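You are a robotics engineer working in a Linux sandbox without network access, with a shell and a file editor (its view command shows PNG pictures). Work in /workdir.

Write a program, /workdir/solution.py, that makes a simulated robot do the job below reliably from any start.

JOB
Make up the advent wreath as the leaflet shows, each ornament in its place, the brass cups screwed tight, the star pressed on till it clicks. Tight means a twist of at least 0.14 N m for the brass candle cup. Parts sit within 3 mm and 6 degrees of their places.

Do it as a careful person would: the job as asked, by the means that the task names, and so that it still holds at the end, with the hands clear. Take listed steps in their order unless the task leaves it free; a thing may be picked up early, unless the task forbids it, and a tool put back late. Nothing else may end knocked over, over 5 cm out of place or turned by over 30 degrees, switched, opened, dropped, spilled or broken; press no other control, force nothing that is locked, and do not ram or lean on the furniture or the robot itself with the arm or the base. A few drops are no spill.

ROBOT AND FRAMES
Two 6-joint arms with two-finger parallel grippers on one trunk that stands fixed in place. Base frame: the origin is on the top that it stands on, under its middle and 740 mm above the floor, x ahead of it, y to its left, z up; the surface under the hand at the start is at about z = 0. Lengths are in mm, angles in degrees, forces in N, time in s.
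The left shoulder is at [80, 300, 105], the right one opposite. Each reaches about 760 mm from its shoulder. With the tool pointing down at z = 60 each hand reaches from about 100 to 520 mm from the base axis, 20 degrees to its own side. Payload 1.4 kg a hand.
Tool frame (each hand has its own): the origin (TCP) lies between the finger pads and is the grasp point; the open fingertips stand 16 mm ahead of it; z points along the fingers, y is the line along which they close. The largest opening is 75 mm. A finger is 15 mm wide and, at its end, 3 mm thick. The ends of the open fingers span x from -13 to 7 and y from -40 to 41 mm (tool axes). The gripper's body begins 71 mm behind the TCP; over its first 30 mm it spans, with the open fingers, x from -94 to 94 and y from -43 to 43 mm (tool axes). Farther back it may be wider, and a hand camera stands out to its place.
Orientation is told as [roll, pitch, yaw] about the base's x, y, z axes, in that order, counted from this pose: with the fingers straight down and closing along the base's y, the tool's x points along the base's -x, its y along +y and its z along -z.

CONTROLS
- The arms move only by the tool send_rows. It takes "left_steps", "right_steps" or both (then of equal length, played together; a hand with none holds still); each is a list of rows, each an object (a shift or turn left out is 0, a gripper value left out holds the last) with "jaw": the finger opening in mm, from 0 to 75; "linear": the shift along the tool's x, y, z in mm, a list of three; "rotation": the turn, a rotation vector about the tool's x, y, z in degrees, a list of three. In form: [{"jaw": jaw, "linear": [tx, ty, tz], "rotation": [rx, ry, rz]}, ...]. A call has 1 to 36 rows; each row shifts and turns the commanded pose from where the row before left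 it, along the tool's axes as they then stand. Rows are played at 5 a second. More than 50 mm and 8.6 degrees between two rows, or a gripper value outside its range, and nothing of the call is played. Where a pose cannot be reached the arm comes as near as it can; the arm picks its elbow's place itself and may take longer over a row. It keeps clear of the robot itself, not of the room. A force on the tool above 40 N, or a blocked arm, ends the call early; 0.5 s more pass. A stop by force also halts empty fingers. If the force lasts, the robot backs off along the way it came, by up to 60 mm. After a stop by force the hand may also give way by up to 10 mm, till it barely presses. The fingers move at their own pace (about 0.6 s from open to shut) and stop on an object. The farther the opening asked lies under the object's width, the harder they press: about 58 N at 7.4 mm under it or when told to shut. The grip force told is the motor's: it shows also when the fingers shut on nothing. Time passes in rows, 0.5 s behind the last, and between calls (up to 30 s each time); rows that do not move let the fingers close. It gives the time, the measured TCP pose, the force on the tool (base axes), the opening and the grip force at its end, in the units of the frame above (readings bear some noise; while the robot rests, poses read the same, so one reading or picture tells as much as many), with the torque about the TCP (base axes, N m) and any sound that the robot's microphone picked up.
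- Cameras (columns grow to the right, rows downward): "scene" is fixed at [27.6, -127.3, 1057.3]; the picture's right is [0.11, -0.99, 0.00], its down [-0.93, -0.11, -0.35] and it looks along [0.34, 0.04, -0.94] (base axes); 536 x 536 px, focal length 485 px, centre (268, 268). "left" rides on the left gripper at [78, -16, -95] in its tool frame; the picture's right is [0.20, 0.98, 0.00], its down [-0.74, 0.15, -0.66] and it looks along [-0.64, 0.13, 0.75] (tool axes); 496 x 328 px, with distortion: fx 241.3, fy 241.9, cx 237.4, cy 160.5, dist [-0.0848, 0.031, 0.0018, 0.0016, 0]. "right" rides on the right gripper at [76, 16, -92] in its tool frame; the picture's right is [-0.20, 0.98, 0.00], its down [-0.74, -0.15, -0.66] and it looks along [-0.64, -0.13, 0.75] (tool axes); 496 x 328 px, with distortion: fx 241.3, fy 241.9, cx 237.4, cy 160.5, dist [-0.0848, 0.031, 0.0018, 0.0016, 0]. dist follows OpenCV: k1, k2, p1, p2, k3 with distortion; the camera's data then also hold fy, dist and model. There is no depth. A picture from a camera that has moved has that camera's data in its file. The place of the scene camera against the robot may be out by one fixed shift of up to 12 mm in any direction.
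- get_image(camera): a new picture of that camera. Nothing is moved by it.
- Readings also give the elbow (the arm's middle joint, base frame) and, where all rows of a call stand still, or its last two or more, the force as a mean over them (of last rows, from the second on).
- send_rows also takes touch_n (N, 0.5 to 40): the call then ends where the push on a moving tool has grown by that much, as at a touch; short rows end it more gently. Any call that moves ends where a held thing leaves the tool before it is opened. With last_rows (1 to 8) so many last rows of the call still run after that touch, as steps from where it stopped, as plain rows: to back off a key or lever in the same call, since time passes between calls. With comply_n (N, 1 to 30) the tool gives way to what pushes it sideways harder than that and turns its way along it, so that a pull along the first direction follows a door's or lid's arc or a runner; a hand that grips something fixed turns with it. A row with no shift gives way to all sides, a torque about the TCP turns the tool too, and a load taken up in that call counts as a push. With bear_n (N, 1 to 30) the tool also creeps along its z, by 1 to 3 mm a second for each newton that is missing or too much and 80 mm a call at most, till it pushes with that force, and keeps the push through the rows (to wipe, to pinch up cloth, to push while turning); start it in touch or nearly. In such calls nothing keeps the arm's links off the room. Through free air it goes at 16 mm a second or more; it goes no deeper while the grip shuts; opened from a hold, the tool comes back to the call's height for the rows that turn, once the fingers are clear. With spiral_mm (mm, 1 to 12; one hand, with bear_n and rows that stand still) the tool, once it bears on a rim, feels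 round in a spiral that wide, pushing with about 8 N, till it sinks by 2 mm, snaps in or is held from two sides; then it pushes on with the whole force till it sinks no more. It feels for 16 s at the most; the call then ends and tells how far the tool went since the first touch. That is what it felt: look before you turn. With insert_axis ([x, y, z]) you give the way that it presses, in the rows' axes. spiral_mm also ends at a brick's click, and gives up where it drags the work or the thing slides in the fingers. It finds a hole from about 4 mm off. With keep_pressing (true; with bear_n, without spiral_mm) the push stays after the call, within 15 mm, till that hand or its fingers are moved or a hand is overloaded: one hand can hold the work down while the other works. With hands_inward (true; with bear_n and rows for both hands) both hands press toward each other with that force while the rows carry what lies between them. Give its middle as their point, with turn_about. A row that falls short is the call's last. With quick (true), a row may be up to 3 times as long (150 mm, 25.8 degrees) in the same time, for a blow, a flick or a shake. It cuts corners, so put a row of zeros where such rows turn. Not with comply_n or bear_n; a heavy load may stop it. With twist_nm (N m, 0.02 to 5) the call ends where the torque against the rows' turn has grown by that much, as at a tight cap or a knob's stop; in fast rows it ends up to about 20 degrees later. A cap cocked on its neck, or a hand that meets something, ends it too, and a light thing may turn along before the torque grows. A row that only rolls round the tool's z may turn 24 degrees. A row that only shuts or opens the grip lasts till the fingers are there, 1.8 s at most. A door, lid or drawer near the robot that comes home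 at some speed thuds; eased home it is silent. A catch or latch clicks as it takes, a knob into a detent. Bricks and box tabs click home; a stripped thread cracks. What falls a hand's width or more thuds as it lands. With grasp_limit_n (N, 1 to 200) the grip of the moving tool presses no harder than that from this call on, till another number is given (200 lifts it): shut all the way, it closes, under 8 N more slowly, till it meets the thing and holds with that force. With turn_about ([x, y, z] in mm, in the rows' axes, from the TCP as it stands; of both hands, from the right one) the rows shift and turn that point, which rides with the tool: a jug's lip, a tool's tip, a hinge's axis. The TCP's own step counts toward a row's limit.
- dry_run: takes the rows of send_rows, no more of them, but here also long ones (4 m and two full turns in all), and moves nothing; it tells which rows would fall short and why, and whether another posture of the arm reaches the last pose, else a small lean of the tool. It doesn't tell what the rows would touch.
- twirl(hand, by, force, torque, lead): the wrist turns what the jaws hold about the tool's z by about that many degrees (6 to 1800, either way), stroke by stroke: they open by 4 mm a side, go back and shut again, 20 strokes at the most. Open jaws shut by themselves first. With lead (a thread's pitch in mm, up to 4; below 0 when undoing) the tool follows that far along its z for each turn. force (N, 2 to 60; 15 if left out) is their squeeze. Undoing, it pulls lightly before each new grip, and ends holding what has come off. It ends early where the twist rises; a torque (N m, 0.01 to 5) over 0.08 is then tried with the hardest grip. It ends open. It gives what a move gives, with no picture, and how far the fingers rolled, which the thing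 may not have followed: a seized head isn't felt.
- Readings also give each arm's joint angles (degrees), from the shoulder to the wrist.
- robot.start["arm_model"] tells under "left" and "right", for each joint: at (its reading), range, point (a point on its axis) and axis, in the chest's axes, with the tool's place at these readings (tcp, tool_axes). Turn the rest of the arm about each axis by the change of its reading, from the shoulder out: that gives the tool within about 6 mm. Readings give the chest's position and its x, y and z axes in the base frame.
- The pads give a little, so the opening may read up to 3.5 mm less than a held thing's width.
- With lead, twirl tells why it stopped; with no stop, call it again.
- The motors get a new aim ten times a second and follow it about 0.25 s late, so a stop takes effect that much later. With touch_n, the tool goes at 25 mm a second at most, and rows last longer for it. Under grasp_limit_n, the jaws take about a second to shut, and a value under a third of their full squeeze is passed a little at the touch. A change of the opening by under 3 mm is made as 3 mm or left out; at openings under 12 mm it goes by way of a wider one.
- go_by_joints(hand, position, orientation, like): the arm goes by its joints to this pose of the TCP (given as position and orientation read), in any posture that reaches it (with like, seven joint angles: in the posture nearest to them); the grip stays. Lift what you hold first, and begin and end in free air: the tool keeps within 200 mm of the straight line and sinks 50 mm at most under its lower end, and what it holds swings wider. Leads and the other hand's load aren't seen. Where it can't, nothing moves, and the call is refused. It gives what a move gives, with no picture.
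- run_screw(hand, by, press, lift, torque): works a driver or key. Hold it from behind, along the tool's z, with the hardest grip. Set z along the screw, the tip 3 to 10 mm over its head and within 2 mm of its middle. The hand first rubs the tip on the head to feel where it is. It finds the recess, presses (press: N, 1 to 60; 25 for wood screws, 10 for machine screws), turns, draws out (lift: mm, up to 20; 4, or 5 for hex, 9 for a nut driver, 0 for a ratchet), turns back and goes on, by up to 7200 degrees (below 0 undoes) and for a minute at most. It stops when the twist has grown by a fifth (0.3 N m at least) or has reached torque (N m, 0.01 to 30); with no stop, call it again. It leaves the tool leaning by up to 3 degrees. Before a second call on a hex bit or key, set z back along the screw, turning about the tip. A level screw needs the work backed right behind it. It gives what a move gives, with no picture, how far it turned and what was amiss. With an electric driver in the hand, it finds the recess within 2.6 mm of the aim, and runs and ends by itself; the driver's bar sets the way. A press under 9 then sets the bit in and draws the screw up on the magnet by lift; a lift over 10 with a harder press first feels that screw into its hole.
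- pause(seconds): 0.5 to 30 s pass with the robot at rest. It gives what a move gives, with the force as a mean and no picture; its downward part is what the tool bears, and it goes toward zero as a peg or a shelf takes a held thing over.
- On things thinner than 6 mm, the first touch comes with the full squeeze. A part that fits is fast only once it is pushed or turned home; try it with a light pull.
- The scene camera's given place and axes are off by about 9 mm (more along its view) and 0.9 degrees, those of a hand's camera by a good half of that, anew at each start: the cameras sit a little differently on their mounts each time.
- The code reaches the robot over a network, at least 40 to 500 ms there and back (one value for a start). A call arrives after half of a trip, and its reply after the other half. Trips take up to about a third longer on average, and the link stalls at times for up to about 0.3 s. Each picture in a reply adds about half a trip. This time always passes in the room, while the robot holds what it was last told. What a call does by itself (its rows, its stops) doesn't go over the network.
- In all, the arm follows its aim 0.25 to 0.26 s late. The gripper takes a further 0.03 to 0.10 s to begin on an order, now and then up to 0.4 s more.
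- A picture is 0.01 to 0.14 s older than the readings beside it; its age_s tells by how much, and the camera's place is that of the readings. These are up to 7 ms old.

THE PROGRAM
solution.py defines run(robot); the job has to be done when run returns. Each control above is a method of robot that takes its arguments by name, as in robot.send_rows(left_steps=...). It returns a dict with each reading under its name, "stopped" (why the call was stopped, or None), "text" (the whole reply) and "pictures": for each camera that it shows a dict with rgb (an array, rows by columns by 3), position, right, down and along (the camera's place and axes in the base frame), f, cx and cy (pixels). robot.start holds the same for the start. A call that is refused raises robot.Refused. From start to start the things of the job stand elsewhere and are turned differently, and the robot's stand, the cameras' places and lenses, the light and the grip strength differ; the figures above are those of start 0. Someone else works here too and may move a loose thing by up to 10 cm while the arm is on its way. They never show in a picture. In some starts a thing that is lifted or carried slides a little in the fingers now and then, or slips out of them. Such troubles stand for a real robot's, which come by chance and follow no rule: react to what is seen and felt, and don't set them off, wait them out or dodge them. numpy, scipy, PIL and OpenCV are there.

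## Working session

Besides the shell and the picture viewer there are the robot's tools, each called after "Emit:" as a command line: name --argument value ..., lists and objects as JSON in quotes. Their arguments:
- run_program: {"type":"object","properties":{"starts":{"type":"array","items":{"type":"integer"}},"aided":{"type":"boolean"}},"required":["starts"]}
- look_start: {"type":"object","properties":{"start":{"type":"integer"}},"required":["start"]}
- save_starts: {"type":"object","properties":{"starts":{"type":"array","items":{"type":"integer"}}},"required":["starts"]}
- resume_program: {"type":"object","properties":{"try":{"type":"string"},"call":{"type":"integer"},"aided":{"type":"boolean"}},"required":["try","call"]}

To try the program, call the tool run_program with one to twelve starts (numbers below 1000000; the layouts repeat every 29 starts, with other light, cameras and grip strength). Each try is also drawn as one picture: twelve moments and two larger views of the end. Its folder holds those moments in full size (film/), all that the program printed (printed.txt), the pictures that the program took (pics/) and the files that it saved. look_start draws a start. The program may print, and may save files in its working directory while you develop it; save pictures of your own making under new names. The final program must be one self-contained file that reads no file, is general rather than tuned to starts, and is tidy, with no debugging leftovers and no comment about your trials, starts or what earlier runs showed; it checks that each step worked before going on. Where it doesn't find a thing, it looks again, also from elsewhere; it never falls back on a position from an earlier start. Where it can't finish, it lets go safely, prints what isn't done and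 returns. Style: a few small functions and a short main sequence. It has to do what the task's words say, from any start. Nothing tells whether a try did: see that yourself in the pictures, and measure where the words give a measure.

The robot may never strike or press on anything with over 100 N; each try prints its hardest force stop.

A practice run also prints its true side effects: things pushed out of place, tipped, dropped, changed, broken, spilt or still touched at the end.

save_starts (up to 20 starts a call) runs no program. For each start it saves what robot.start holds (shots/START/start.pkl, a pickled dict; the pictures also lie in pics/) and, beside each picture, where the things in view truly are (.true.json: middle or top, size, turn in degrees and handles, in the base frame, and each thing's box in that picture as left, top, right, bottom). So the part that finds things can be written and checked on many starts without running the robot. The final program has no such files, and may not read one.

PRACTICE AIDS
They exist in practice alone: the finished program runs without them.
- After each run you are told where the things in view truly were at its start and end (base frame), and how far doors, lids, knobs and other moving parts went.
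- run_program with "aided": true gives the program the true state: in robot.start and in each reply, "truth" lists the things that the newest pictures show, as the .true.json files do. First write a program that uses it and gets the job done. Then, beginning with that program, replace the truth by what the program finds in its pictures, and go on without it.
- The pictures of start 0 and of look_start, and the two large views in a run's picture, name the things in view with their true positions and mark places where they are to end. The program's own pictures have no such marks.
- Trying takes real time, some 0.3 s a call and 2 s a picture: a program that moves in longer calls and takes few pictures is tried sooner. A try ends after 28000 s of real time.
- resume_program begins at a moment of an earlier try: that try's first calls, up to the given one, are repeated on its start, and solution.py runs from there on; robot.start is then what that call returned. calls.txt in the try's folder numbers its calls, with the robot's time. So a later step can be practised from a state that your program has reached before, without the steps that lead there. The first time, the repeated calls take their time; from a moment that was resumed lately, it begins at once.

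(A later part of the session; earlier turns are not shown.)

View /workdir/runs/002_start1/pics/000_scene.png

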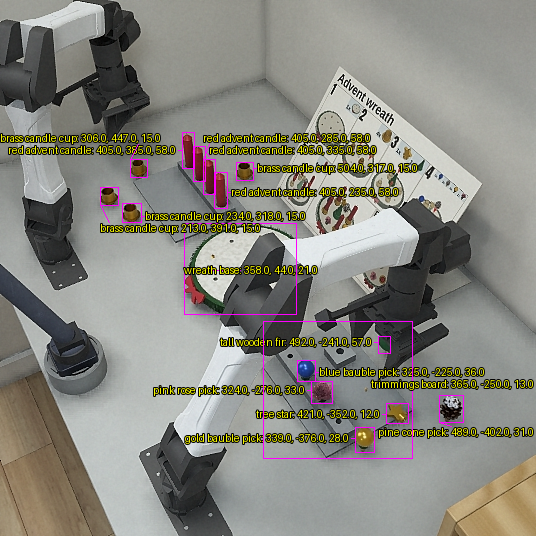

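```bash
cd /workdir; mkdir -p dev view; cat > dev/mont.py <<'E'
import pickle,cv2,numpy as np,json
def load(i): return pickle.load(open(f'/workdir/shots/{i}/start.pkl','rb'))
for g in range(0,29,6):
    ims=[]
    for i in range(g,g+6):
        if i<29:
            im=load(i)['pictures']['scene']['rgb'][:,:,::-1].copy()
            print(i,im.shape)
            im=cv2.resize(im,(600,600),interpolation=cv2.INTER_CUBIC)
            cv2.putText(im,str(i),(5,25),0,1,(0,0,255),2)
        else: im=np.zeros((600,600,3),np.uint8)
        ims.append(im)
    cv2.imwrite(f'/workdir/view/m{g}.png',np.vstack([np.hstack(ims[:3]),np.hstack(ims[3:])]))
E
python3 dev/mont.py >/dev/null
python3 - <<'E'
import pickle,json,numpy as np
for i in range(29):
    d=pickle.load(open(f'/workdir/shots/{i}/start.pkl','rb'))
    s=d['pictures']['scene']
    print('---',i,s['rgb'].shape,s['position'],s['along'],s['f'],'L',d['left_position'],'R',d['right_position'],d['pictures']['left']['rgb'].shape,d['pictures']['left']['f'])
    t=json.load(open(f'/workdir/shots/{i}/pics/000_scene.true.json'))['things']
    print('; '.join(f"{x['name'].split()[-2][:4]}{x['name'].split()[-1][:4]} {[int(c) for c in x['centre']]} y{int(x['yaw'])} t{x['tilt']}" for x in t))
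E
```

```text
--- 0 (536, 536, 3) [  27.6 -127.3 1057.3] [ 0.3439  0.0392 -0.9382] 485.3 L [395.9, 295.7, 137.9] R [388.2, -220.9, 124.7] (328, 496, 3) 241.3
wreabase [364, -28, 21] y-90 t0; advecand [405, 335, 58] y-90 t0; advecand [405, 285, 58] y-90 t0; advecand [405, 235, 58] y-90 t0; advecand [405, 185, 58] y-90 t0; rosepick [506, -386, 24] y-55 t0; baubpick [503, -450, 28] y175 t0; conepick [515, -277, 31] y149 t0; baubpick [484, -187, 28] y-8 t0; woodfir [405, -263, 66] y-91 t4; candcup [296, 325, 23] y-169 t0; candcup [201, 393, 15] y85 t0; candcup [229, 288, 15] y118 t0; candcup [375, 130, 15] y171 t0; treestar [399, -375, 14] y-23 t97; candboar [365, 260, 13] y-90 t0
--- 1 (536, 536, 3) [ -76.7 -826.7 1066.8] [ 0.3431  0.6056 -0.718 ] 736.3 L [253.1, 484.9, 126.4] R [397.6, -295.7, 120.2] (328, 496, 3) 241.3
wreabase [358, 44, 21] y-90 t0; advecand [405, 385, 58] y-90 t0; advecand [405, 335, 58] y-90 t0; advecand [405, 285, 58] y-90 t0; advecand [405, 235, 58] y-90 t0; rosepick [324, -276, 33] y-90 t0; baubpick [339, -376, 28] y75 t0; conepick [489, -402, 31] y175 t0; baubpick [325, -225, 36] y-90 t0; woodfir [492, -241, 57] y179 t0; candcup [234, 318, 15] y-141 t0; candcup [306, 447, 15] y70 t0; candcup [213, 391, 15] y104 t0; candcup [504, 317, 15] y-25 t0; treestar [421, -352, 12] y-172 t90; trimboar [365, -250, 13] y-90 t0
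--- 2 (536, 536, 3) [-409.7 -826.4  916.5] [ 0.5544  0.5565 -0.6188] 736.3 L [397.0, 295.8, 115.0] R [396.9, -296.2, 120.6] (328, 496, 3) 241.3
wreabase [290, -49, 21] y-99 t0; advecand [355, 285, 58] y-90 t0; advecand [355, 235, 58] y-90 t0; advecand [355, 185, 58] y-90 t0; advecand [355, 135, 58] y-90 t0; rosepick [274, -376, 33] y-90 t0; baubpick [446, -243, 28] y-141 t0; conepick [265, -484, 31] y-49 t0; baubpick [275, -325, 36] y-90 t0; woodfir [448, -335, 57] y-177 t0; candcup [168, 324, 15] y163 t0; candcup [158, 187, 15] y-152 t0; candcup [256, 368, 15] y153 t0; candcup [453, 243, 15] y-115 t0; treestar [393, -463, 11] y-2 t114; trimboar [315, -350, 13] y-90 t0
--- 3 (536, 536, 3) [  67.2 -346.5 1054.6] [ 0.2953  0.2242 -0.9287] 511.4 L [396.8, 295.7, 110.9] R [397.9, -295.7, 124.7] (328, 496, 3) 241.3
wreabase [360, -49, 21] y-96 t0; advecand [405, 285, 58] y-90 t0; advecand [405, 235, 58] y-90 t0; advecand [405, 185, 58] y-90 t0; advecand [405, 135, 58] y-90 t0; rosepick [320, -372, 33] y-91 t0; baubpick [323, -271, 36] y-91 t0; conepick [320, -421, 39] y-91 t0; baubpick [397, -536, 28] y60 t0; woodfir [519, -423, 57] y-8 t0; candcup [296, 303, 23] y-157 t0; candcup [230, 181, 15] y4 t0; candcup [301, 223, 23] y86 t0; candcup [516, 306, 15] y111 t0; treestar [491, -259, 6] y108 t97; trimboar [362, -347, 13] y-91 t0
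--- 4 (536, 536, 3) [-115.4 -653.8 1172.3] [ 0.3319  0.4917 -0.805 ] 736.3 L [398.2, 296.5, 120.1] R [397.2, -296.1, 120.5] (328, 496, 3) 241.3
wreabase [272, 4, 21] y-87 t0; advecand [355, 335, 58] y-90 t0; advecand [355, 285, 58] y-90 t0; advecand [355, 235, 58] y-90 t0; advecand [355, 185, 58] y-90 t0; rosepick [272, -326, 33] y-90 t0; conepick [436, -184, 31] y87 t0; baubpick [375, -396, 36] y8 t0; woodfir [353, -260, 65] y-90 t0; candcup [248, 357, 23] y123 t0; candcup [163, 298, 15] y-78 t0; candcup [275, 292, 23] y110 t0; candcup [457, 291, 15] y-85 t0; treestar [444, -351, 6] y-26 t97; candboar [315, 260, 13] y-90 t0; trimboar [313, -300, 13] y-90 t0
--- 5 (536, 536, 3) [ -95.8 -349.7 1330.9] [ 0.3414  0.1674 -0.9249] 675.8 L [397.7, 296.0, 115.4] R [397.3, -296.1, 120.7] (328, 496, 3) 241.3
wreabase [315, -66, 21] y-90 t0; advecand [405, 285, 58] y-90 t0; advecand [405, 235, 58] y-90 t0; advecand [405, 185, 58] y-90 t0; advecand [405, 135, 58] y-90 t0; rosepick [494, -369, 24] y-110 t0; baubpick [325, -275, 36] y-90 t0; conepick [325, -425, 39] y-90 t0; baubpick [377, -362, 19] y-149 t73; woodfir [501, -454, 57] y-121 t0; candcup [314, 244, 23] y127 t0; candcup [200, 170, 15] y78 t0; candcup [325, 185, 23] y-90 t0; candcup [492, 151, 15] y74 t0; treestar [445, -249, 12] y-84 t90; trimboar [365, -350, 13] y-90 t0
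--- 6 (536, 536, 3) [ -43.9   62.3 1018.5] [ 0.3797 -0.1608 -0.911 ] 650.8 L [397.7, 296.1, 115.3] R [228.6, -505.7, 119.8] (328, 496, 3) 241.3
wreabase [281, -87, 21] y-87 t0; advecand [355, 235, 58] y-90 t0; advecand [355, 185, 58] y-90 t0; advecand [355, 135, 58] y-90 t0; advecand [355, 85, 58] y-90 t0; rosepick [267, -435, 33] y-86 t0; baubpick [447, -283, 28] y136 t0; conepick [353, -501, 39] y-42 t0; baubpick [443, -498, 28] y-44 t0; woodfir [438, -358, 57] y110 t0; candcup [157, 147, 15] y62 t0; candcup [275, 185, 23] y-90 t0; candcup [271, 267, 23] y7 t0; candcup [446, 105, 15] y-74 t0; treestar [349, -442, 26] y-86 t0; trimboar [306, -406, 13] y-86 t0
--- 7 (536, 536, 3) [-237.5 -962.8 1375.5] [ 0.3394  0.5599 -0.7559] 736.3 L [396.7, 296.4, 128.2] R [398.0, -296.2, 120.7] (328, 496, 3) 241.3
wreabase [356, 55, 21] y-88 t0; advecand [405, 385, 58] y-90 t0; advecand [405, 335, 58] y-90 t0; advecand [405, 285, 58] y-90 t0; advecand [405, 235, 58] y-90 t0; rosepick [505, -248, 24] y-134 t0; baubpick [317, -182, 36] y-93 t0; conepick [389, -359, 39] y-52 t0; baubpick [493, -167, 28] y143 t0; woodfir [395, -221, 65] y-93 t0; candcup [210, 287, 15] y16 t0; candcup [367, 456, 15] y9 t0; candcup [212, 455, 15] y-77 t0; candcup [492, 241, 15] y73 t0; treestar [447, -326, 10] y104 t112; candboar [365, 310, 13] y-90 t0
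--- 8 (536, 536, 3) [  79.9 -883.8  498.2] [ 0.3165  0.8163 -0.4832] 598.7 L [396.0, 295.6, 114.7] R [395.7, -298.0, 120.7] (328, 496, 3) 241.3
wreabase [340, -77, 21] y-88 t0; advecand [416, 293, 58] y-91 t0; advecand [414, 243, 58] y-91 t0; advecand [413, 193, 58] y-91 t0; advecand [412, 143, 58] y-91 t0; rosepick [492, -248, 24] y-113 t0; baubpick [325, -275, 36] y-90 t0; conepick [511, -417, 31] y43 t0; baubpick [490, -342, 28] y95 t0; woodfir [404, -308, 65] y-83 t2; candcup [299, 207, 23] y34 t0; candcup [429, 86, 15] y115 t0; treestar [334, -473, 10] y29 t110; trimboar [365, -350, 13] y-90 t0; candboar [374, 219, 13] y-91 t0; wrealeaf [633, -70, 133] y-90 t0
--- 9 (536, 536, 3) [-250.5 -590.2 1131.4] [ 0.4875  0.4476 -0.7497] 715.2 L [246.6, 486.6, 116.8] R [398.2, -296.1, 120.4] (328, 496, 3) 241.3
wreabase [358, 33, 21] y-86 t0; advecand [405, 385, 58] y-90 t0; advecand [405, 335, 58] y-90 t0; advecand [405, 285, 58] y-90 t0; advecand [405, 235, 58] y-90 t0; rosepick [324, -276, 33] y-90 t0; conepick [491, -184, 31] y-113 t0; baubpick [325, -225, 36] y-90 t0; woodfir [460, -370, 57] y39 t0; candcup [224, 336, 15] y62 t0; candcup [291, 341, 23] y-177 t0; candcup [237, 415, 15] y-84 t0; candcup [449, 403, 23] y-91 t0; treestar [490, -286, 6] y-138 t97; trimboar [365, -250, 13] y-90 t0; candboar [365, 310, 13] y-90 t0
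--- 10 (536, 536, 3) [-335.9 -652.  1021.2] [ 0.5585  0.4736 -0.6811] 705.1 L [397.1, 296.0, 124.9] R [397.3, -296.4, 120.7] (328, 496, 3) 241.3
wreabase [355, 3, 21] y-94 t0; advecand [405, 335, 58] y-90 t0; advecand [405, 285, 58] y-90 t0; advecand [405, 235, 58] y-90 t0; advecand [405, 185, 58] y-90 t0; rosepick [324, -326, 33] y-90 t0; baubpick [443, -409, 36] y-139 t0; conepick [521, -343, 31] y16 t0; baubpick [464, -187, 28] y-65 t0; woodfir [371, -405, 65] y83 t0; candcup [244, 423, 15] y-14 t0; candcup [220, 245, 15] y168 t0; candcup [325, 235, 23] y-90 t0; candcup [326, 403, 15] y-61 t0; treestar [495, -249, 6] y10 t97; trimboar [365, -300, 13] y-90 t0
--- 11 (536, 536, 3) [ -60.6 -636.5 1233.1] [ 0.3287  0.4498 -0.8304] 736.3 L [396.2, 295.6, 132.0] R [396.3, -295.7, 122.0] (328, 496, 3) 241.3
wreabase [335, 50, 21] y-86 t0; advecand [405, 385, 58] y-90 t0; advecand [405, 335, 58] y-90 t0; advecand [405, 285, 58] y-90 t0; advecand [405, 235, 58] y-90 t0; rosepick [471, -214, 24] y-127 t0; baubpick [465, -356, 28] y43 t0; conepick [461, -424, 31] y46 t0; baubpick [339, -333, 36] y-3 t0; woodfir [392, -206, 65] y-89 t0; candcup [246, 459, 15] y117 t0; candcup [235, 272, 15] y-23 t0; candcup [325, 285, 23] y-90 t0; candcup [325, 235, 23] y-90 t0; treestar [355, -398, 6] y-87 t97; candboar [365, 310, 13] y-90 t0
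--- 12 (536, 536, 3) [ -16.4   -6.7 1057.2] [ 0.3528 -0.0817 -0.9321] 566.7 L [396.1, 295.6, 115.3] R [396.0, -297.9, 121.1] (328, 496, 3) 241.3
wreabase [335, -72, 21] y-90 t0; advecand [405, 285, 58] y-90 t0; advecand [405, 235, 58] y-90 t0; advecand [405, 185, 58] y-90 t0; advecand [405, 135, 58] y-90 t0; rosepick [315, -503, 24] y136 t0; baubpick [496, -312, 28] y-56 t0; conepick [385, -454, 39] y-30 t0; baubpick [325, -325, 36] y-90 t0; woodfir [405, -309, 65] y-85 t1; candcup [220, 340, 15] y-82 t0; candcup [320, 210, 23] y-19 t0; candcup [204, 207, 15] y-118 t0; candcup [350, 319, 23] y-154 t0; treestar [513, -484, 6] y-61 t97; trimboar [365, -350, 13] y-90 t0
--- 13 (536, 536, 3) [  89.  -575.6  824.8] [ 0.3032  0.5701 -0.7636] 557.3 L [397.8, 296.2, 127.6] R [397.2, -296.7, 120.6] (328, 496, 3) 241.3
wreabase [349, 53, 21] y-87 t0; advecand [405, 385, 58] y-90 t0; advecand [405, 335, 58] y-90 t0; advecand [405, 285, 58] y-90 t0; advecand [405, 235, 58] y-90 t0; rosepick [324, -276, 33] y-90 t0; baubpick [489, -223, 28] y-71 t0; conepick [338, -388, 31] y-36 t0; baubpick [407, -345, 36] y11 t0; woodfir [512, -300, 57] y-51 t0; candcup [231, 346, 15] y99 t0; candcup [315, 309, 23] y94 t0; candcup [216, 431, 15] y-97 t0; candcup [519, 375, 15] y48 t0; treestar [473, -139, 6] y-81 t97; candboar [365, 310, 13] y-90 t0
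--- 14 (536, 536, 3) [-57.2 500.4 921.8] [ 0.4102 -0.3836 -0.8274] 539.9 L [204.9, 522.1, 146.1] R [395.6, -298.5, 124.7] (328, 496, 3) 241.3
wreabase [327, 108, 21] y-90 t0; advecand [407, 391, 58] y-88 t0; advecand [409, 342, 58] y-88 t0; advecand [410, 292, 58] y-88 t0; rosepick [485, -302, 24] y-127 t0; baubpick [489, -222, 28] y135 t0; conepick [381, -322, 39] y-120 t0; baubpick [316, -196, 36] y-90 t0; woodfir [467, -77, 57] y178 t0; candcup [294, 484, 19] y154 t40; candcup [202, 337, 15] y-117 t0; candcup [228, 461, 15] y-174 t0; candcup [507, 434, 15] y177 t0; treestar [481, -151, 6] y-149 t97; trimboar [356, -221, 13] y-90 t0; candboar [368, 365, 13] y-88 t0
--- 15 (536, 536, 3) [ -56.4 -837.4 1021.8] [ 0.3431  0.6377 -0.6897] 736.3 L [258.4, 474.4, 119.5] R [397.2, -295.9, 120.9] (328, 496, 3) 241.3
wreabase [362, 22, 21] y-89 t0; advecand [405, 385, 58] y-90 t0; advecand [405, 335, 58] y-90 t0; advecand [405, 285, 58] y-90 t0; advecand [405, 235, 58] y-90 t0; rosepick [324, -276, 33] y-90 t0; baubpick [325, -175, 36] y-90 t0; conepick [325, -325, 39] y-90 t0; baubpick [489, -244, 28] y-92 t0; woodfir [499, -347, 57] y-130 t0; candcup [325, 385, 23] y-90 t0; candcup [230, 393, 15] y-119 t0; candcup [300, 281, 23] y-15 t0; candcup [502, 460, 15] y-148 t0; treestar [455, -153, 11] y113 t115; trimboar [365, -250, 13] y-90 t0
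--- 16 (536, 536, 3) [  98.  -255.6 1024.5] [ 0.2973  0.256  -0.9198] 590.5 L [398.5, 296.0, 147.8] R [397.8, -296.3, 120.2] (328, 496, 3) 241.3
wreabase [330, 30, 21] y-88 t0; advecand [405, 385, 58] y-90 t0; advecand [405, 335, 58] y-90 t0; advecand [405, 285, 58] y-90 t0; advecand [405, 235, 58] y-90 t0; rosepick [324, -276, 33] y-90 t0; baubpick [523, -263, 28] y107 t0; conepick [470, -366, 31] y131 t0; baubpick [485, -144, 28] y137 t0; woodfir [405, -210, 65] y-90 t0; candcup [321, 450, 15] y-50 t0; candcup [218, 337, 15] y-57 t0; candcup [281, 290, 23] y175 t0; candcup [509, 316, 15] y38 t0; treestar [408, -354, 12] y157 t90; trimboar [365, -250, 13] y-90 t0
--- 17 (536, 536, 3) [  47.3 -364.7 1003.2] [ 0.301   0.2089 -0.9304] 508.5 L [396.5, 296.3, 115.0] R [197.1, -525.3, 119.9] (328, 496, 3) 241.3
wreabase [337, -106, 21] y-92 t0; advecand [405, 235, 58] y-90 t0; advecand [405, 185, 58] y-90 t0; advecand [405, 135, 58] y-90 t0; advecand [405, 85, 58] y-90 t0; rosepick [324, -426, 33] y-90 t0; baubpick [413, -488, 36] y47 t0; conepick [393, -552, 31] y83 t0; baubpick [325, -375, 36] y-90 t0; woodfir [505, -386, 57] y155 t0; candcup [317, 285, 18] y-3 t22; candcup [210, 238, 15] y143 t0; candcup [248, 150, 15] y96 t0; candcup [463, 150, 19] y-118 t24; treestar [529, -468, 6] y164 t97; candboar [365, 160, 13] y-90 t0
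--- 18 (536, 536, 3) [ -96.5 -511.8  914.8] [ 0.3974  0.3318 -0.8556] 500.0 L [397.9, 295.7, 108.4] R [395.9, -296.0, 121.9] (328, 496, 3) 241.3
wreabase [312, -112, 21] y-99 t0; advecand [355, 235, 58] y-90 t0; advecand [355, 185, 58] y-90 t0; advecand [355, 135, 58] y-90 t0; advecand [355, 85, 58] y-90 t0; rosepick [274, -426, 33] y-90 t0; baubpick [317, -542, 28] y-57 t0; conepick [439, -517, 31] y55 t0; baubpick [275, -375, 36] y-90 t0; woodfir [355, -360, 65] y-90 t0; candcup [161, 260, 15] y167 t0; candcup [165, 174, 15] y103 t0; candcup [227, 306, 15] y75 t0; candcup [278, 145, 23] y7 t0; treestar [426, -322, 6] y148 t97; trimboar [315, -400, 13] y-90 t0
--- 19 (536, 536, 3) [ -557.2 -1429.4  1475.4] [ 0.4019  0.6754 -0.6183] 736.3 L [227.8, 504.3, 113.7] R [397.8, -295.8, 120.6] (328, 496, 3) 241.3
wreabase [294, 100, 21] y-91 t0; advecand [355, 435, 58] y-90 t0; advecand [355, 385, 58] y-90 t0; advecand [355, 335, 58] y-90 t0; advecand [355, 285, 58] y-90 t0; rosepick [449, -120, 24] y-15 t0; baubpick [324, -344, 28] y3 t0; conepick [461, -213, 31] y44 t0; baubpick [275, -175, 36] y-90 t0; woodfir [355, -160, 65] y-90 t0; candcup [179, 413, 15] y108 t0; candcup [272, 457, 23] y164 t0; candcup [217, 331, 15] y15 t0; candcup [450, 409, 15] y-176 t0; treestar [373, -318, 9] y105 t85; trimboar [315, -200, 13] y-90 t0
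--- 20 (536, 536, 3) [-148.4 -675.3 1164. ] [ 0.3602  0.4617 -0.8106] 736.3 L [396.7, 297.0, 115.1] R [397.5, -295.7, 120.7] (328, 496, 3) 241.3
wreabase [296, -7, 21] y-97 t0; advecand [355, 335, 58] y-90 t0; advecand [355, 285, 58] y-90 t0; advecand [355, 235, 58] y-90 t0; advecand [355, 185, 58] y-90 t0; rosepick [266, -316, 33] y-89 t0; baubpick [423, -184, 28] y-88 t0; conepick [269, -365, 39] y-89 t0; baubpick [420, -267, 28] y-157 t0; woodfir [476, -370, 57] y132 t0; candcup [160, 331, 15] y-114 t0; candcup [165, 250, 15] y40 t0; candcup [275, 235, 23] y-90 t0; candcup [447, 243, 15] y-134 t0; treestar [276, -438, 6] y-172 t97; candboar [315, 260, 13] y-90 t0
--- 21 (536, 536, 3) [-38.1 430.1 907.3] [ 0.3598 -0.3813 -0.8516] 527.9 L [396.4, 295.6, 115.4] R [398.1, -296.4, 120.4] (328, 496, 3) 241.3
wreabase [295, 43, 21] y-90 t0; advecand [355, 385, 58] y-90 t0; advecand [355, 335, 58] y-90 t0; advecand [355, 285, 58] y-90 t0; advecand [355, 235, 58] y-90 t0; rosepick [268, -260, 33] y-92 t0; baubpick [473, -294, 28] y161 t0; conepick [335, -402, 31] y93 t0; baubpick [419, -282, 28] y-17 t0; woodfir [445, -196, 57] y-70 t0; candcup [264, 418, 23] y-171 t0; candcup [179, 294, 15] y17 t0; candcup [191, 412, 15] y-9 t0; candcup [434, 321, 15] y-19 t0; treestar [441, -125, 6] y-88 t97; candboar [315, 310, 13] y-90 t0
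--- 22 (536, 536, 3) [-30.4 531.3 884.6] [ 0.2875 -0.4746 -0.8319] 494.2 L [398.4, 295.5, 117.3] R [397.0, -296.2, 120.5] (328, 496, 3) 241.3
wreabase [294, 85, 21] y-86 t0; advecand [355, 435, 58] y-90 t0; advecand [355, 385, 58] y-90 t0; advecand [355, 335, 58] y-90 t0; advecand [355, 285, 58] y-90 t0; rosepick [472, -273, 24] y-110 t0; baubpick [275, -125, 36] y-90 t0; conepick [295, -351, 31] y-56 t0; baubpick [275, -175, 36] y-90 t0; woodfir [448, -185, 57] y-45 t0; candcup [219, 386, 19] y-91 t31; candcup [185, 455, 15] y80 t0; candcup [275, 335, 23] y-90 t0; candcup [275, 285, 23] y-90 t0; treestar [355, -240, 26] y-90 t0; candboar [315, 360, 13] y-90 t0
--- 23 (536, 536, 3) [  43.9  152.3 1058.7] [ 0.1948 -0.2218 -0.9554] 569.7 L [398.6, 295.7, 120.4] R [397.4, -296.0, 120.5] (328, 496, 3) 241.3
wreabase [268, -102, 21] y-84 t0; advecand [355, 235, 58] y-90 t0; advecand [355, 185, 58] y-90 t0; advecand [355, 135, 58] y-90 t0; advecand [355, 85, 58] y-90 t0; rosepick [445, -291, 24] y-115 t0; baubpick [275, -325, 36] y-90 t0; conepick [463, -532, 31] y14 t0; baubpick [275, -375, 36] y-90 t0; woodfir [355, -360, 65] y-90 t0; candcup [152, 237, 15] y22 t0; candcup [196, 298, 15] y0 t0; candcup [170, 146, 15] y151 t0; candcup [275, 85, 23] y-90 t0; treestar [408, -398, 11] y66 t114; trimboar [315, -400, 13] y-90 t0
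--- 24 (536, 536, 3) [  74.2  -21.3 1101.1] [ 0.2332  0.0382 -0.9717] 690.7 L [396.6, 295.4, 125.4] R [397.4, -296.2, 120.7] (328, 496, 3) 241.3
wreabase [354, 39, 21] y-94 t0; advecand [405, 385, 58] y-90 t0; advecand [405, 335, 58] y-90 t0; advecand [405, 285, 58] y-90 t0; advecand [405, 235, 58] y-90 t0; rosepick [324, -276, 33] y-90 t0; baubpick [325, -175, 36] y-90 t0; conepick [493, -157, 31] y-53 t0; baubpick [523, -279, 28] y38 t0; woodfir [554, -368, 17] y-72 t103; candcup [298, 430, 19] y25 t35; candcup [225, 281, 15] y10 t0; candcup [200, 345, 15] y-140 t0; candcup [484, 243, 15] y132 t0; treestar [507, -218, 6] y-177 t97; candboar [365, 310, 13] y-90 t0
--- 25 (536, 536, 3) [-245.7 -493.8  681.2] [ 0.6001  0.5333 -0.5962] 505.3 L [397.6, 296.2, 120.4] R [395.5, -296.1, 124.0] (328, 496, 3) 241.3
wreabase [314, 93, 21] y-93 t0; advecand [355, 435, 58] y-90 t0; advecand [355, 385, 58] y-90 t0; advecand [355, 335, 58] y-90 t0; advecand [355, 285, 58] y-90 t0; baubpick [434, -95, 28] y69 t0; conepick [331, -350, 31] y-154 t0; baubpick [338, -283, 36] y-121 t0; woodfir [444, -316, 57] y-156 t0; candcup [217, 406, 18] y-114 t51; candcup [218, 337, 19] y86 t28; candcup [448, 404, 15] y11 t0; treestar [457, -205, 6] y128 t97; candboar [315, 360, 13] y-90 t0; trimboar [315, -200, 13] y-90 t0; wrealeaf [580, 142, 133] y-90 t0
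--- 26 (536, 536, 3) [ -341.  -1041.5  1223.5] [ 0.4385  0.6215 -0.6492] 736.3 L [397.2, 296.0, 125.2] R [397.6, -295.7, 120.1] (328, 496, 3) 241.3
wreabase [363, 52, 21] y-89 t0; advecand [405, 385, 58] y-90 t0; advecand [405, 335, 58] y-90 t0; advecand [405, 285, 58] y-90 t0; advecand [405, 235, 58] y-90 t0; rosepick [324, -276, 33] y-90 t0; baubpick [477, -223, 28] y-119 t0; conepick [403, -356, 39] y-127 t0; baubpick [491, -131, 28] y-47 t0; woodfir [518, -335, 57] y-75 t0; candcup [257, 325, 15] y0 t0; candcup [325, 451, 15] y120 t0; candcup [325, 285, 23] y-90 t0; candcup [423, 463, 15] y-76 t0; treestar [405, -290, 26] y-90 t0; candboar [365, 310, 13] y-90 t0
--- 27 (536, 536, 3) [-370.9 -881.1 1418.4] [ 0.3526  0.5241 -0.7752] 736.3 L [395.9, 295.6, 129.6] R [396.1, -295.8, 123.7] (328, 496, 3) 241.3
wreabase [261, 87, 21] y-88 t0; advecand [305, 435, 58] y-90 t0; advecand [305, 385, 58] y-90 t0; advecand [305, 335, 58] y-90 t0; advecand [305, 285, 58] y-90 t0; baubpick [225, -125, 36] y-90 t0; conepick [275, -353, 31] y118 t0; baubpick [357, -230, 28] y-45 t0; woodfir [383, -300, 57] y-149 t0; candcup [156, 507, 15] y-43 t0; candcup [376, 269, 15] y133 t0; treestar [412, -184, 6] y-88 t97; candboar [265, 360, 13] y-90 t0; trimboar [265, -200, 13] y-90 t0; wrealeaf [533, 80, 133] y-90 t0
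--- 28 (536, 536, 3) [ -822.4 -1346.6  1525.6] [ 0.5223  0.5739 -0.6308] 736.3 L [396.7, 295.4, 148.3] R [276.4, -458.6, 119.4] (328, 496, 3) 241.3
wreabase [291, 12, 21] y-90 t0; advecand [390, 333, 58] y-93 t0; advecand [388, 283, 58] y-93 t0; advecand [386, 233, 58] y-93 t0; advecand [384, 183, 58] y-93 t0; rosepick [396, -447, 24] y-155 t0; baubpick [440, -203, 28] y40 t0; conepick [478, -399, 31] y-161 t0; baubpick [464, -286, 28] y-17 t0; woodfir [355, -251, 65] y-90 t0; candcup [210, 271, 15] y-153 t0; candcup [328, 475, 15] y-12 t0; candcup [210, 341, 15] y-15 t0; candcup [304, 187, 23] y-93 t0; treestar [264, -415, 8] y75 t88; candboar [347, 260, 13] y-93 t0
```

View /workdir/view/m0.png

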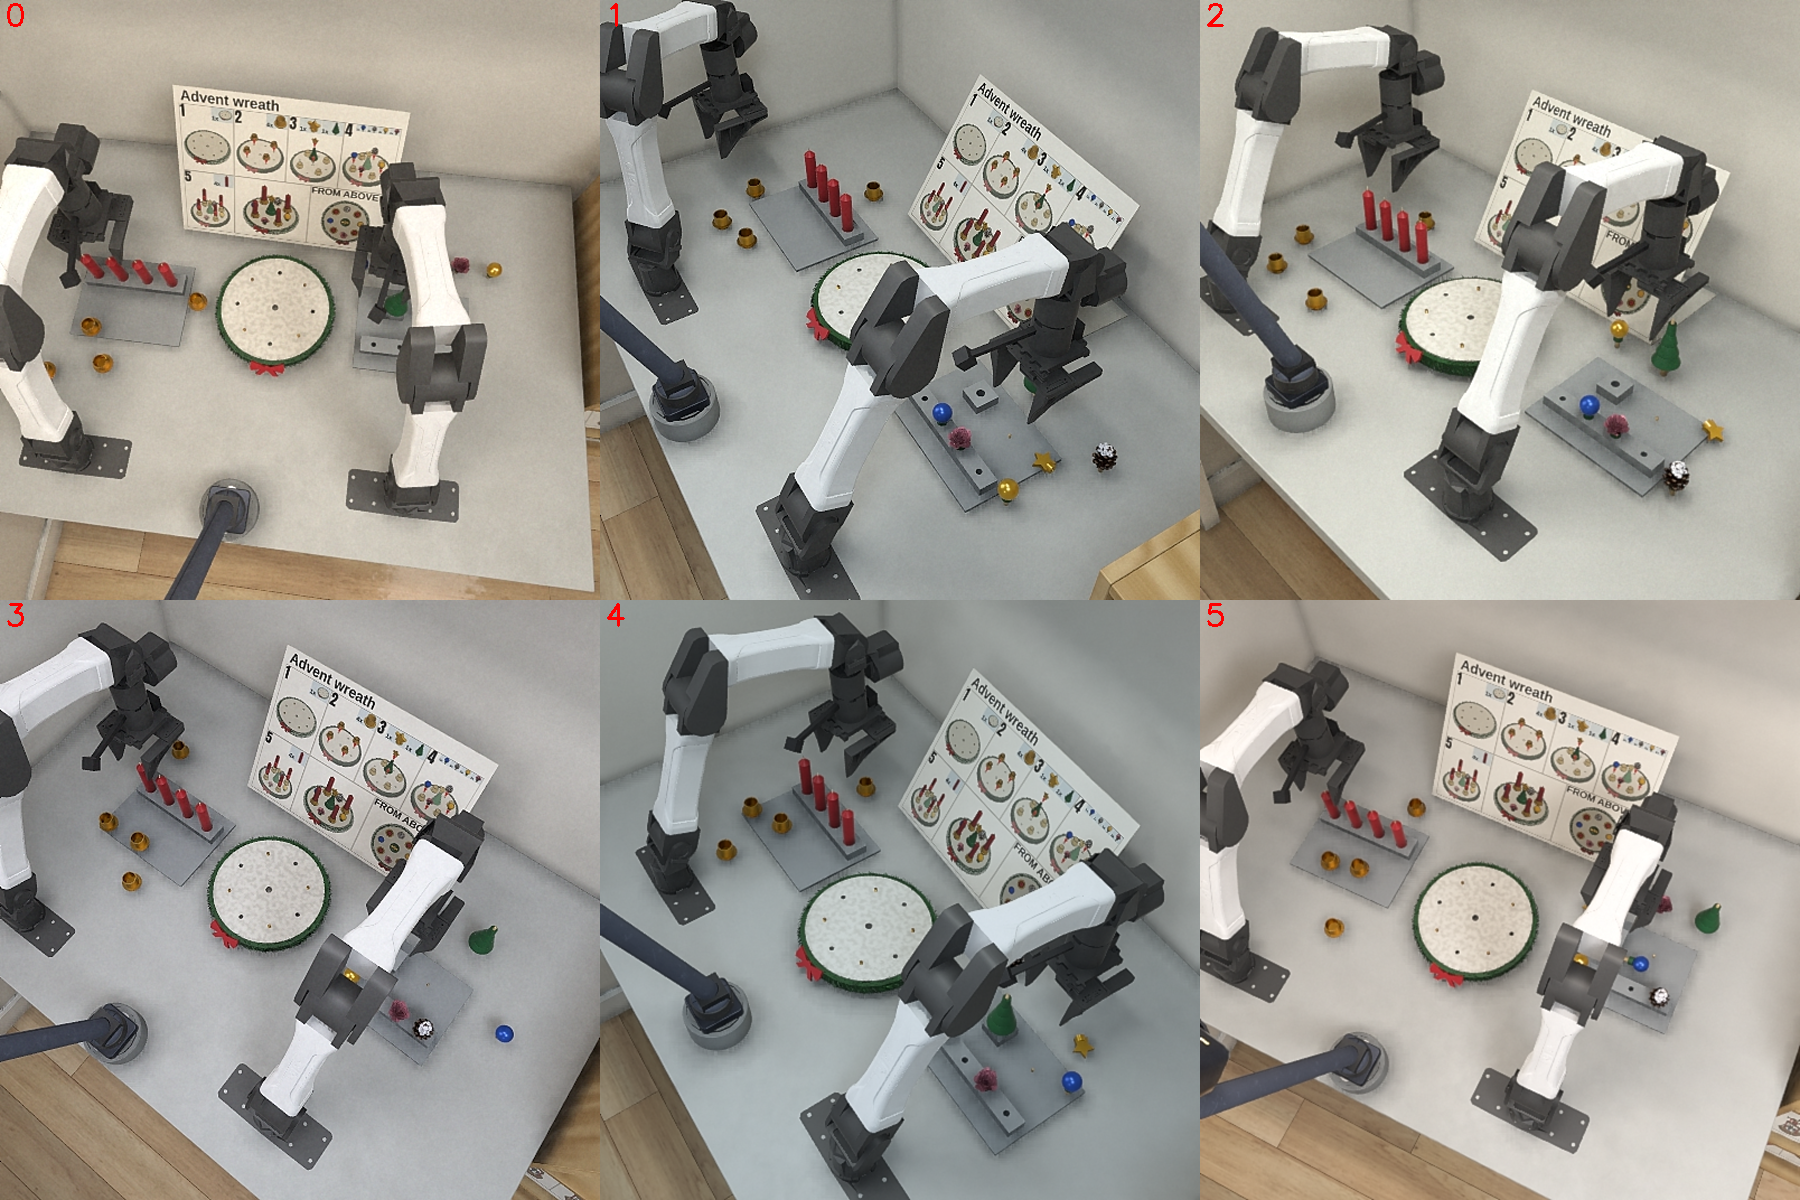

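View /workdir/view/m12.png

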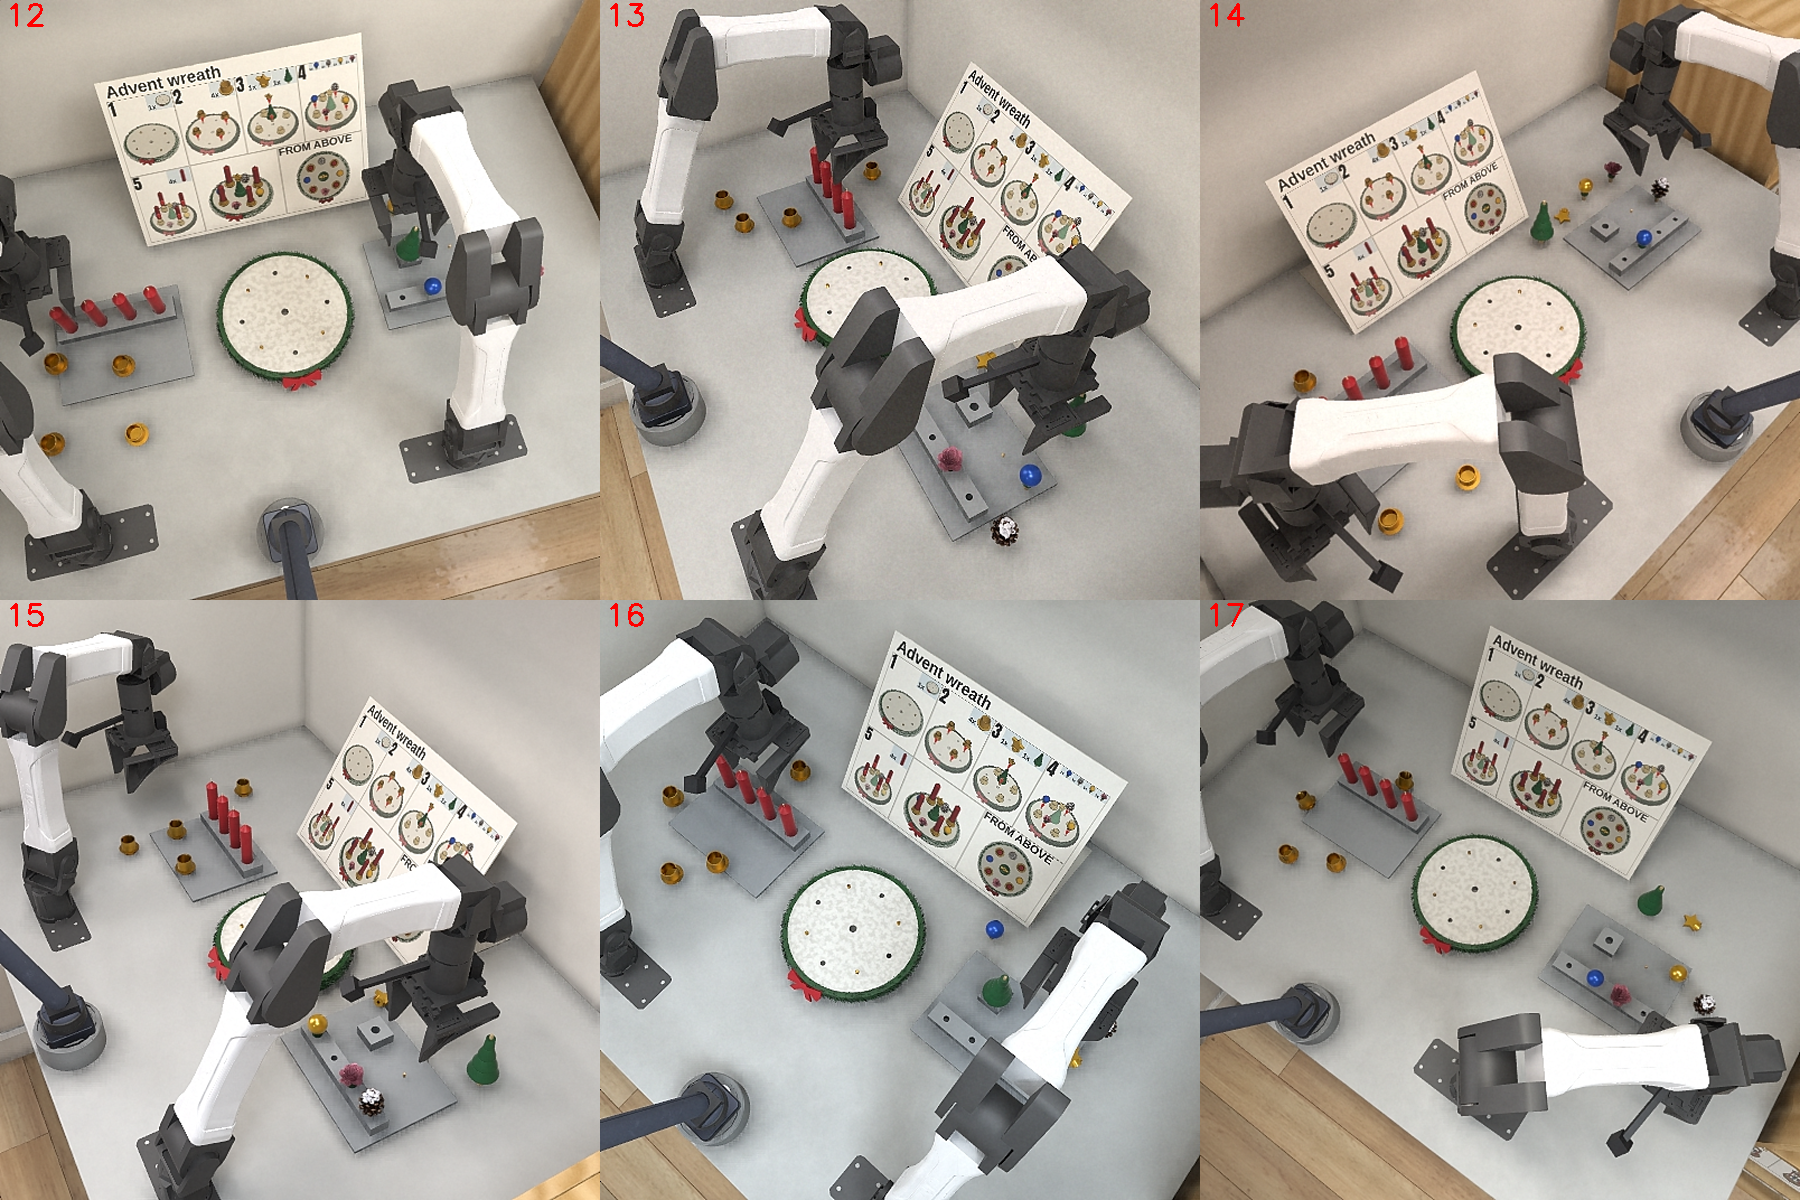

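View /workdir/view/m24.png

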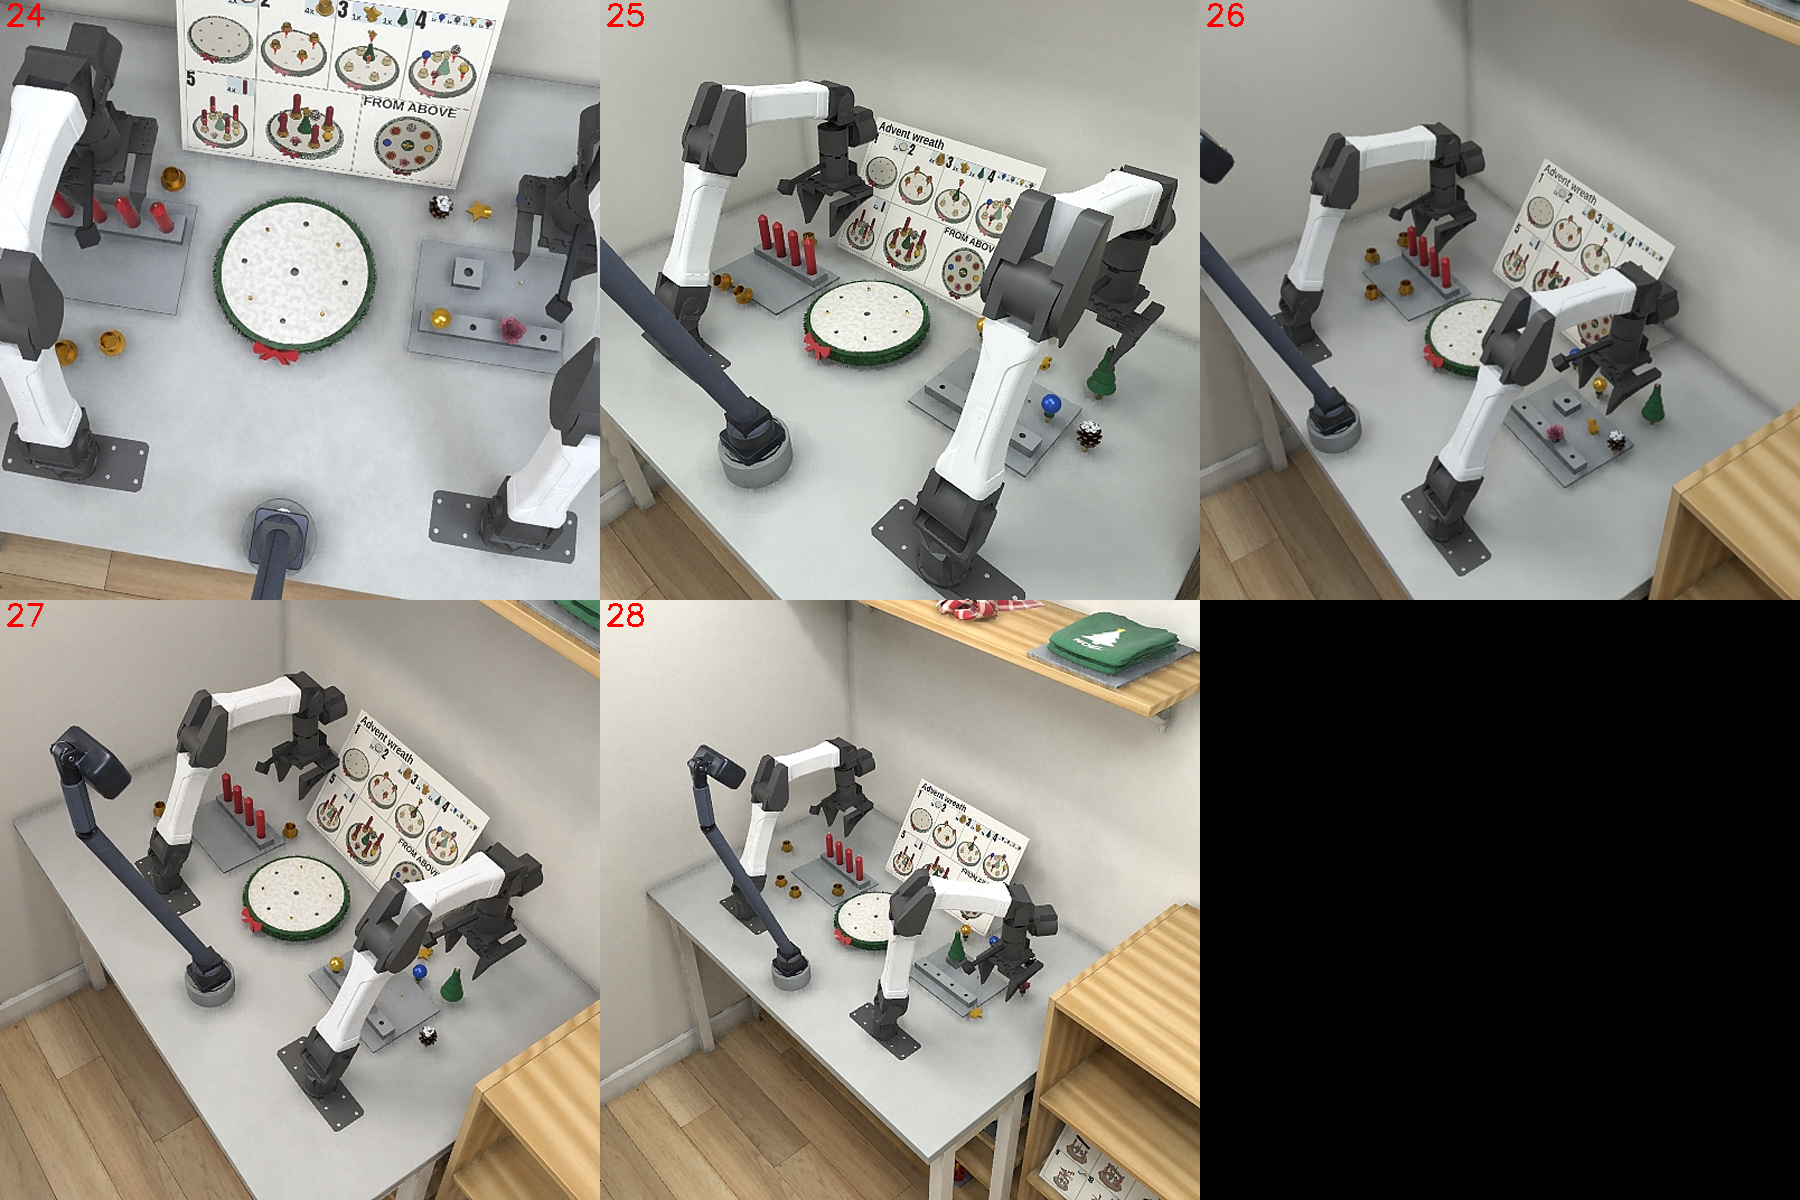

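```bash
cd /workdir; cat > solution.py <<'E'
import numpy as np, pickle, os, sys, time
from scipy.spatial.transform import Rotation as Rot
R0=np.diag([-1.,1,-1])
def ori(rpy): return Rot.from_euler('xyz',rpy,degrees=True).as_matrix()@R0
LOG=[]
class Arm:
    def __init__(s,robot,side):
        s.robot=robot;s.side=side;s.take(robot.start);s.cp,s.cR=s.p.copy(),s.R.copy()
    def take(s,r):
        s.r=r;s.p=np.array(r[s.side+'_position'],float);s.R=ori(r[s.side+'_orientation'])
    def move(s,p,rpy,**k):
        R=ori(rpy);p=np.array(p,float)
        rv=Rot.from_matrix(s.cR.T@R).as_rotvec(degrees=True)
        n=int(max(1,np.ceil(np.linalg.norm(p-s.cp)/30),np.ceil(np.linalg.norm(rv)/7)))
        rows=[];Rk=s.cR.copy()
        for i in range(n):
            rows.append({'linear':list(map(float,Rk.T@(p-s.cp)/n)),'rotation':list(map(float,rv/n))})
            Rk=Rk@Rot.from_rotvec(rv/n,degrees=True).as_matrix()
        r=s.robot.send_rows(**{s.side+'_steps':rows},**k);s.take(r);s.cp,s.cR=p,R
        print(s.side,'cmd',p,rpy,'got',s.p,r[s.side+'_orientation'],r[s.side+'_joint angles'],r[s.side+'_ft_force'],r['stopped'],list(r.get('pictures',{})),r['clock'])
        return r
    def look(s):
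        r=s.robot.get_image(camera=s.side);LOG.append(r);return r
def run(robot):
    print(os.getcwd(),sys.version,os.listdir('.'),os.path.exists('/workdir/dev'))
    print([m for m in dir(robot) if not m.startswith('_')])
    L,R=Arm(robot,'left'),Arm(robot,'right')
    r=L.move([395,295,200],[0,0,0]);print(r['text']);print({k:v for k,v in r.items() if k not in('text','pictures')})
    L.move([300,295,200],[0,0,0]);L.move([300,295,200],[0,0,0]);L.move([300,295,200],[0,0,0])
    r=L.look();print(r['text']);print(r.keys())
    L.move([250,295,150],[0,20,0]);L.look()
    L.move([230,300,70],[0,0,0]);L.look()
    L.move([300,300,200],[0,0,0])
    R.move([388,-220,220],[0,0,0])
    R.move([350,-300,220],[0,20,0]);R.look()
    R.move([350,-30,220],[0,20,0]);R.look()
    R.move([364,-28,100],[0,0,0]);R.look()
    R.move([364,-28,160],[0,0,0]);R.look()
    R.move([450,-28,200],[0,-15,0]);R.look()
    R.move([480,-100,200],[0,-15,0]);R.look()
    R.move([480,50,200],[0,-15,0]);R.look()
    R.move([480,-100,150],[0,-15,0]);R.look()
    R.move([400,-375,200],[0,0,0]);
    R.move([400,-375,60],[0,0,0]);R.look()
    R.move([400,-375,200],[0,0,0]);
    r=robot.get_image(camera='scene');LOG.append(r)
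    pickle.dump(LOG,open('log.pkl','wb'))
E
```

```text
(no output)
```

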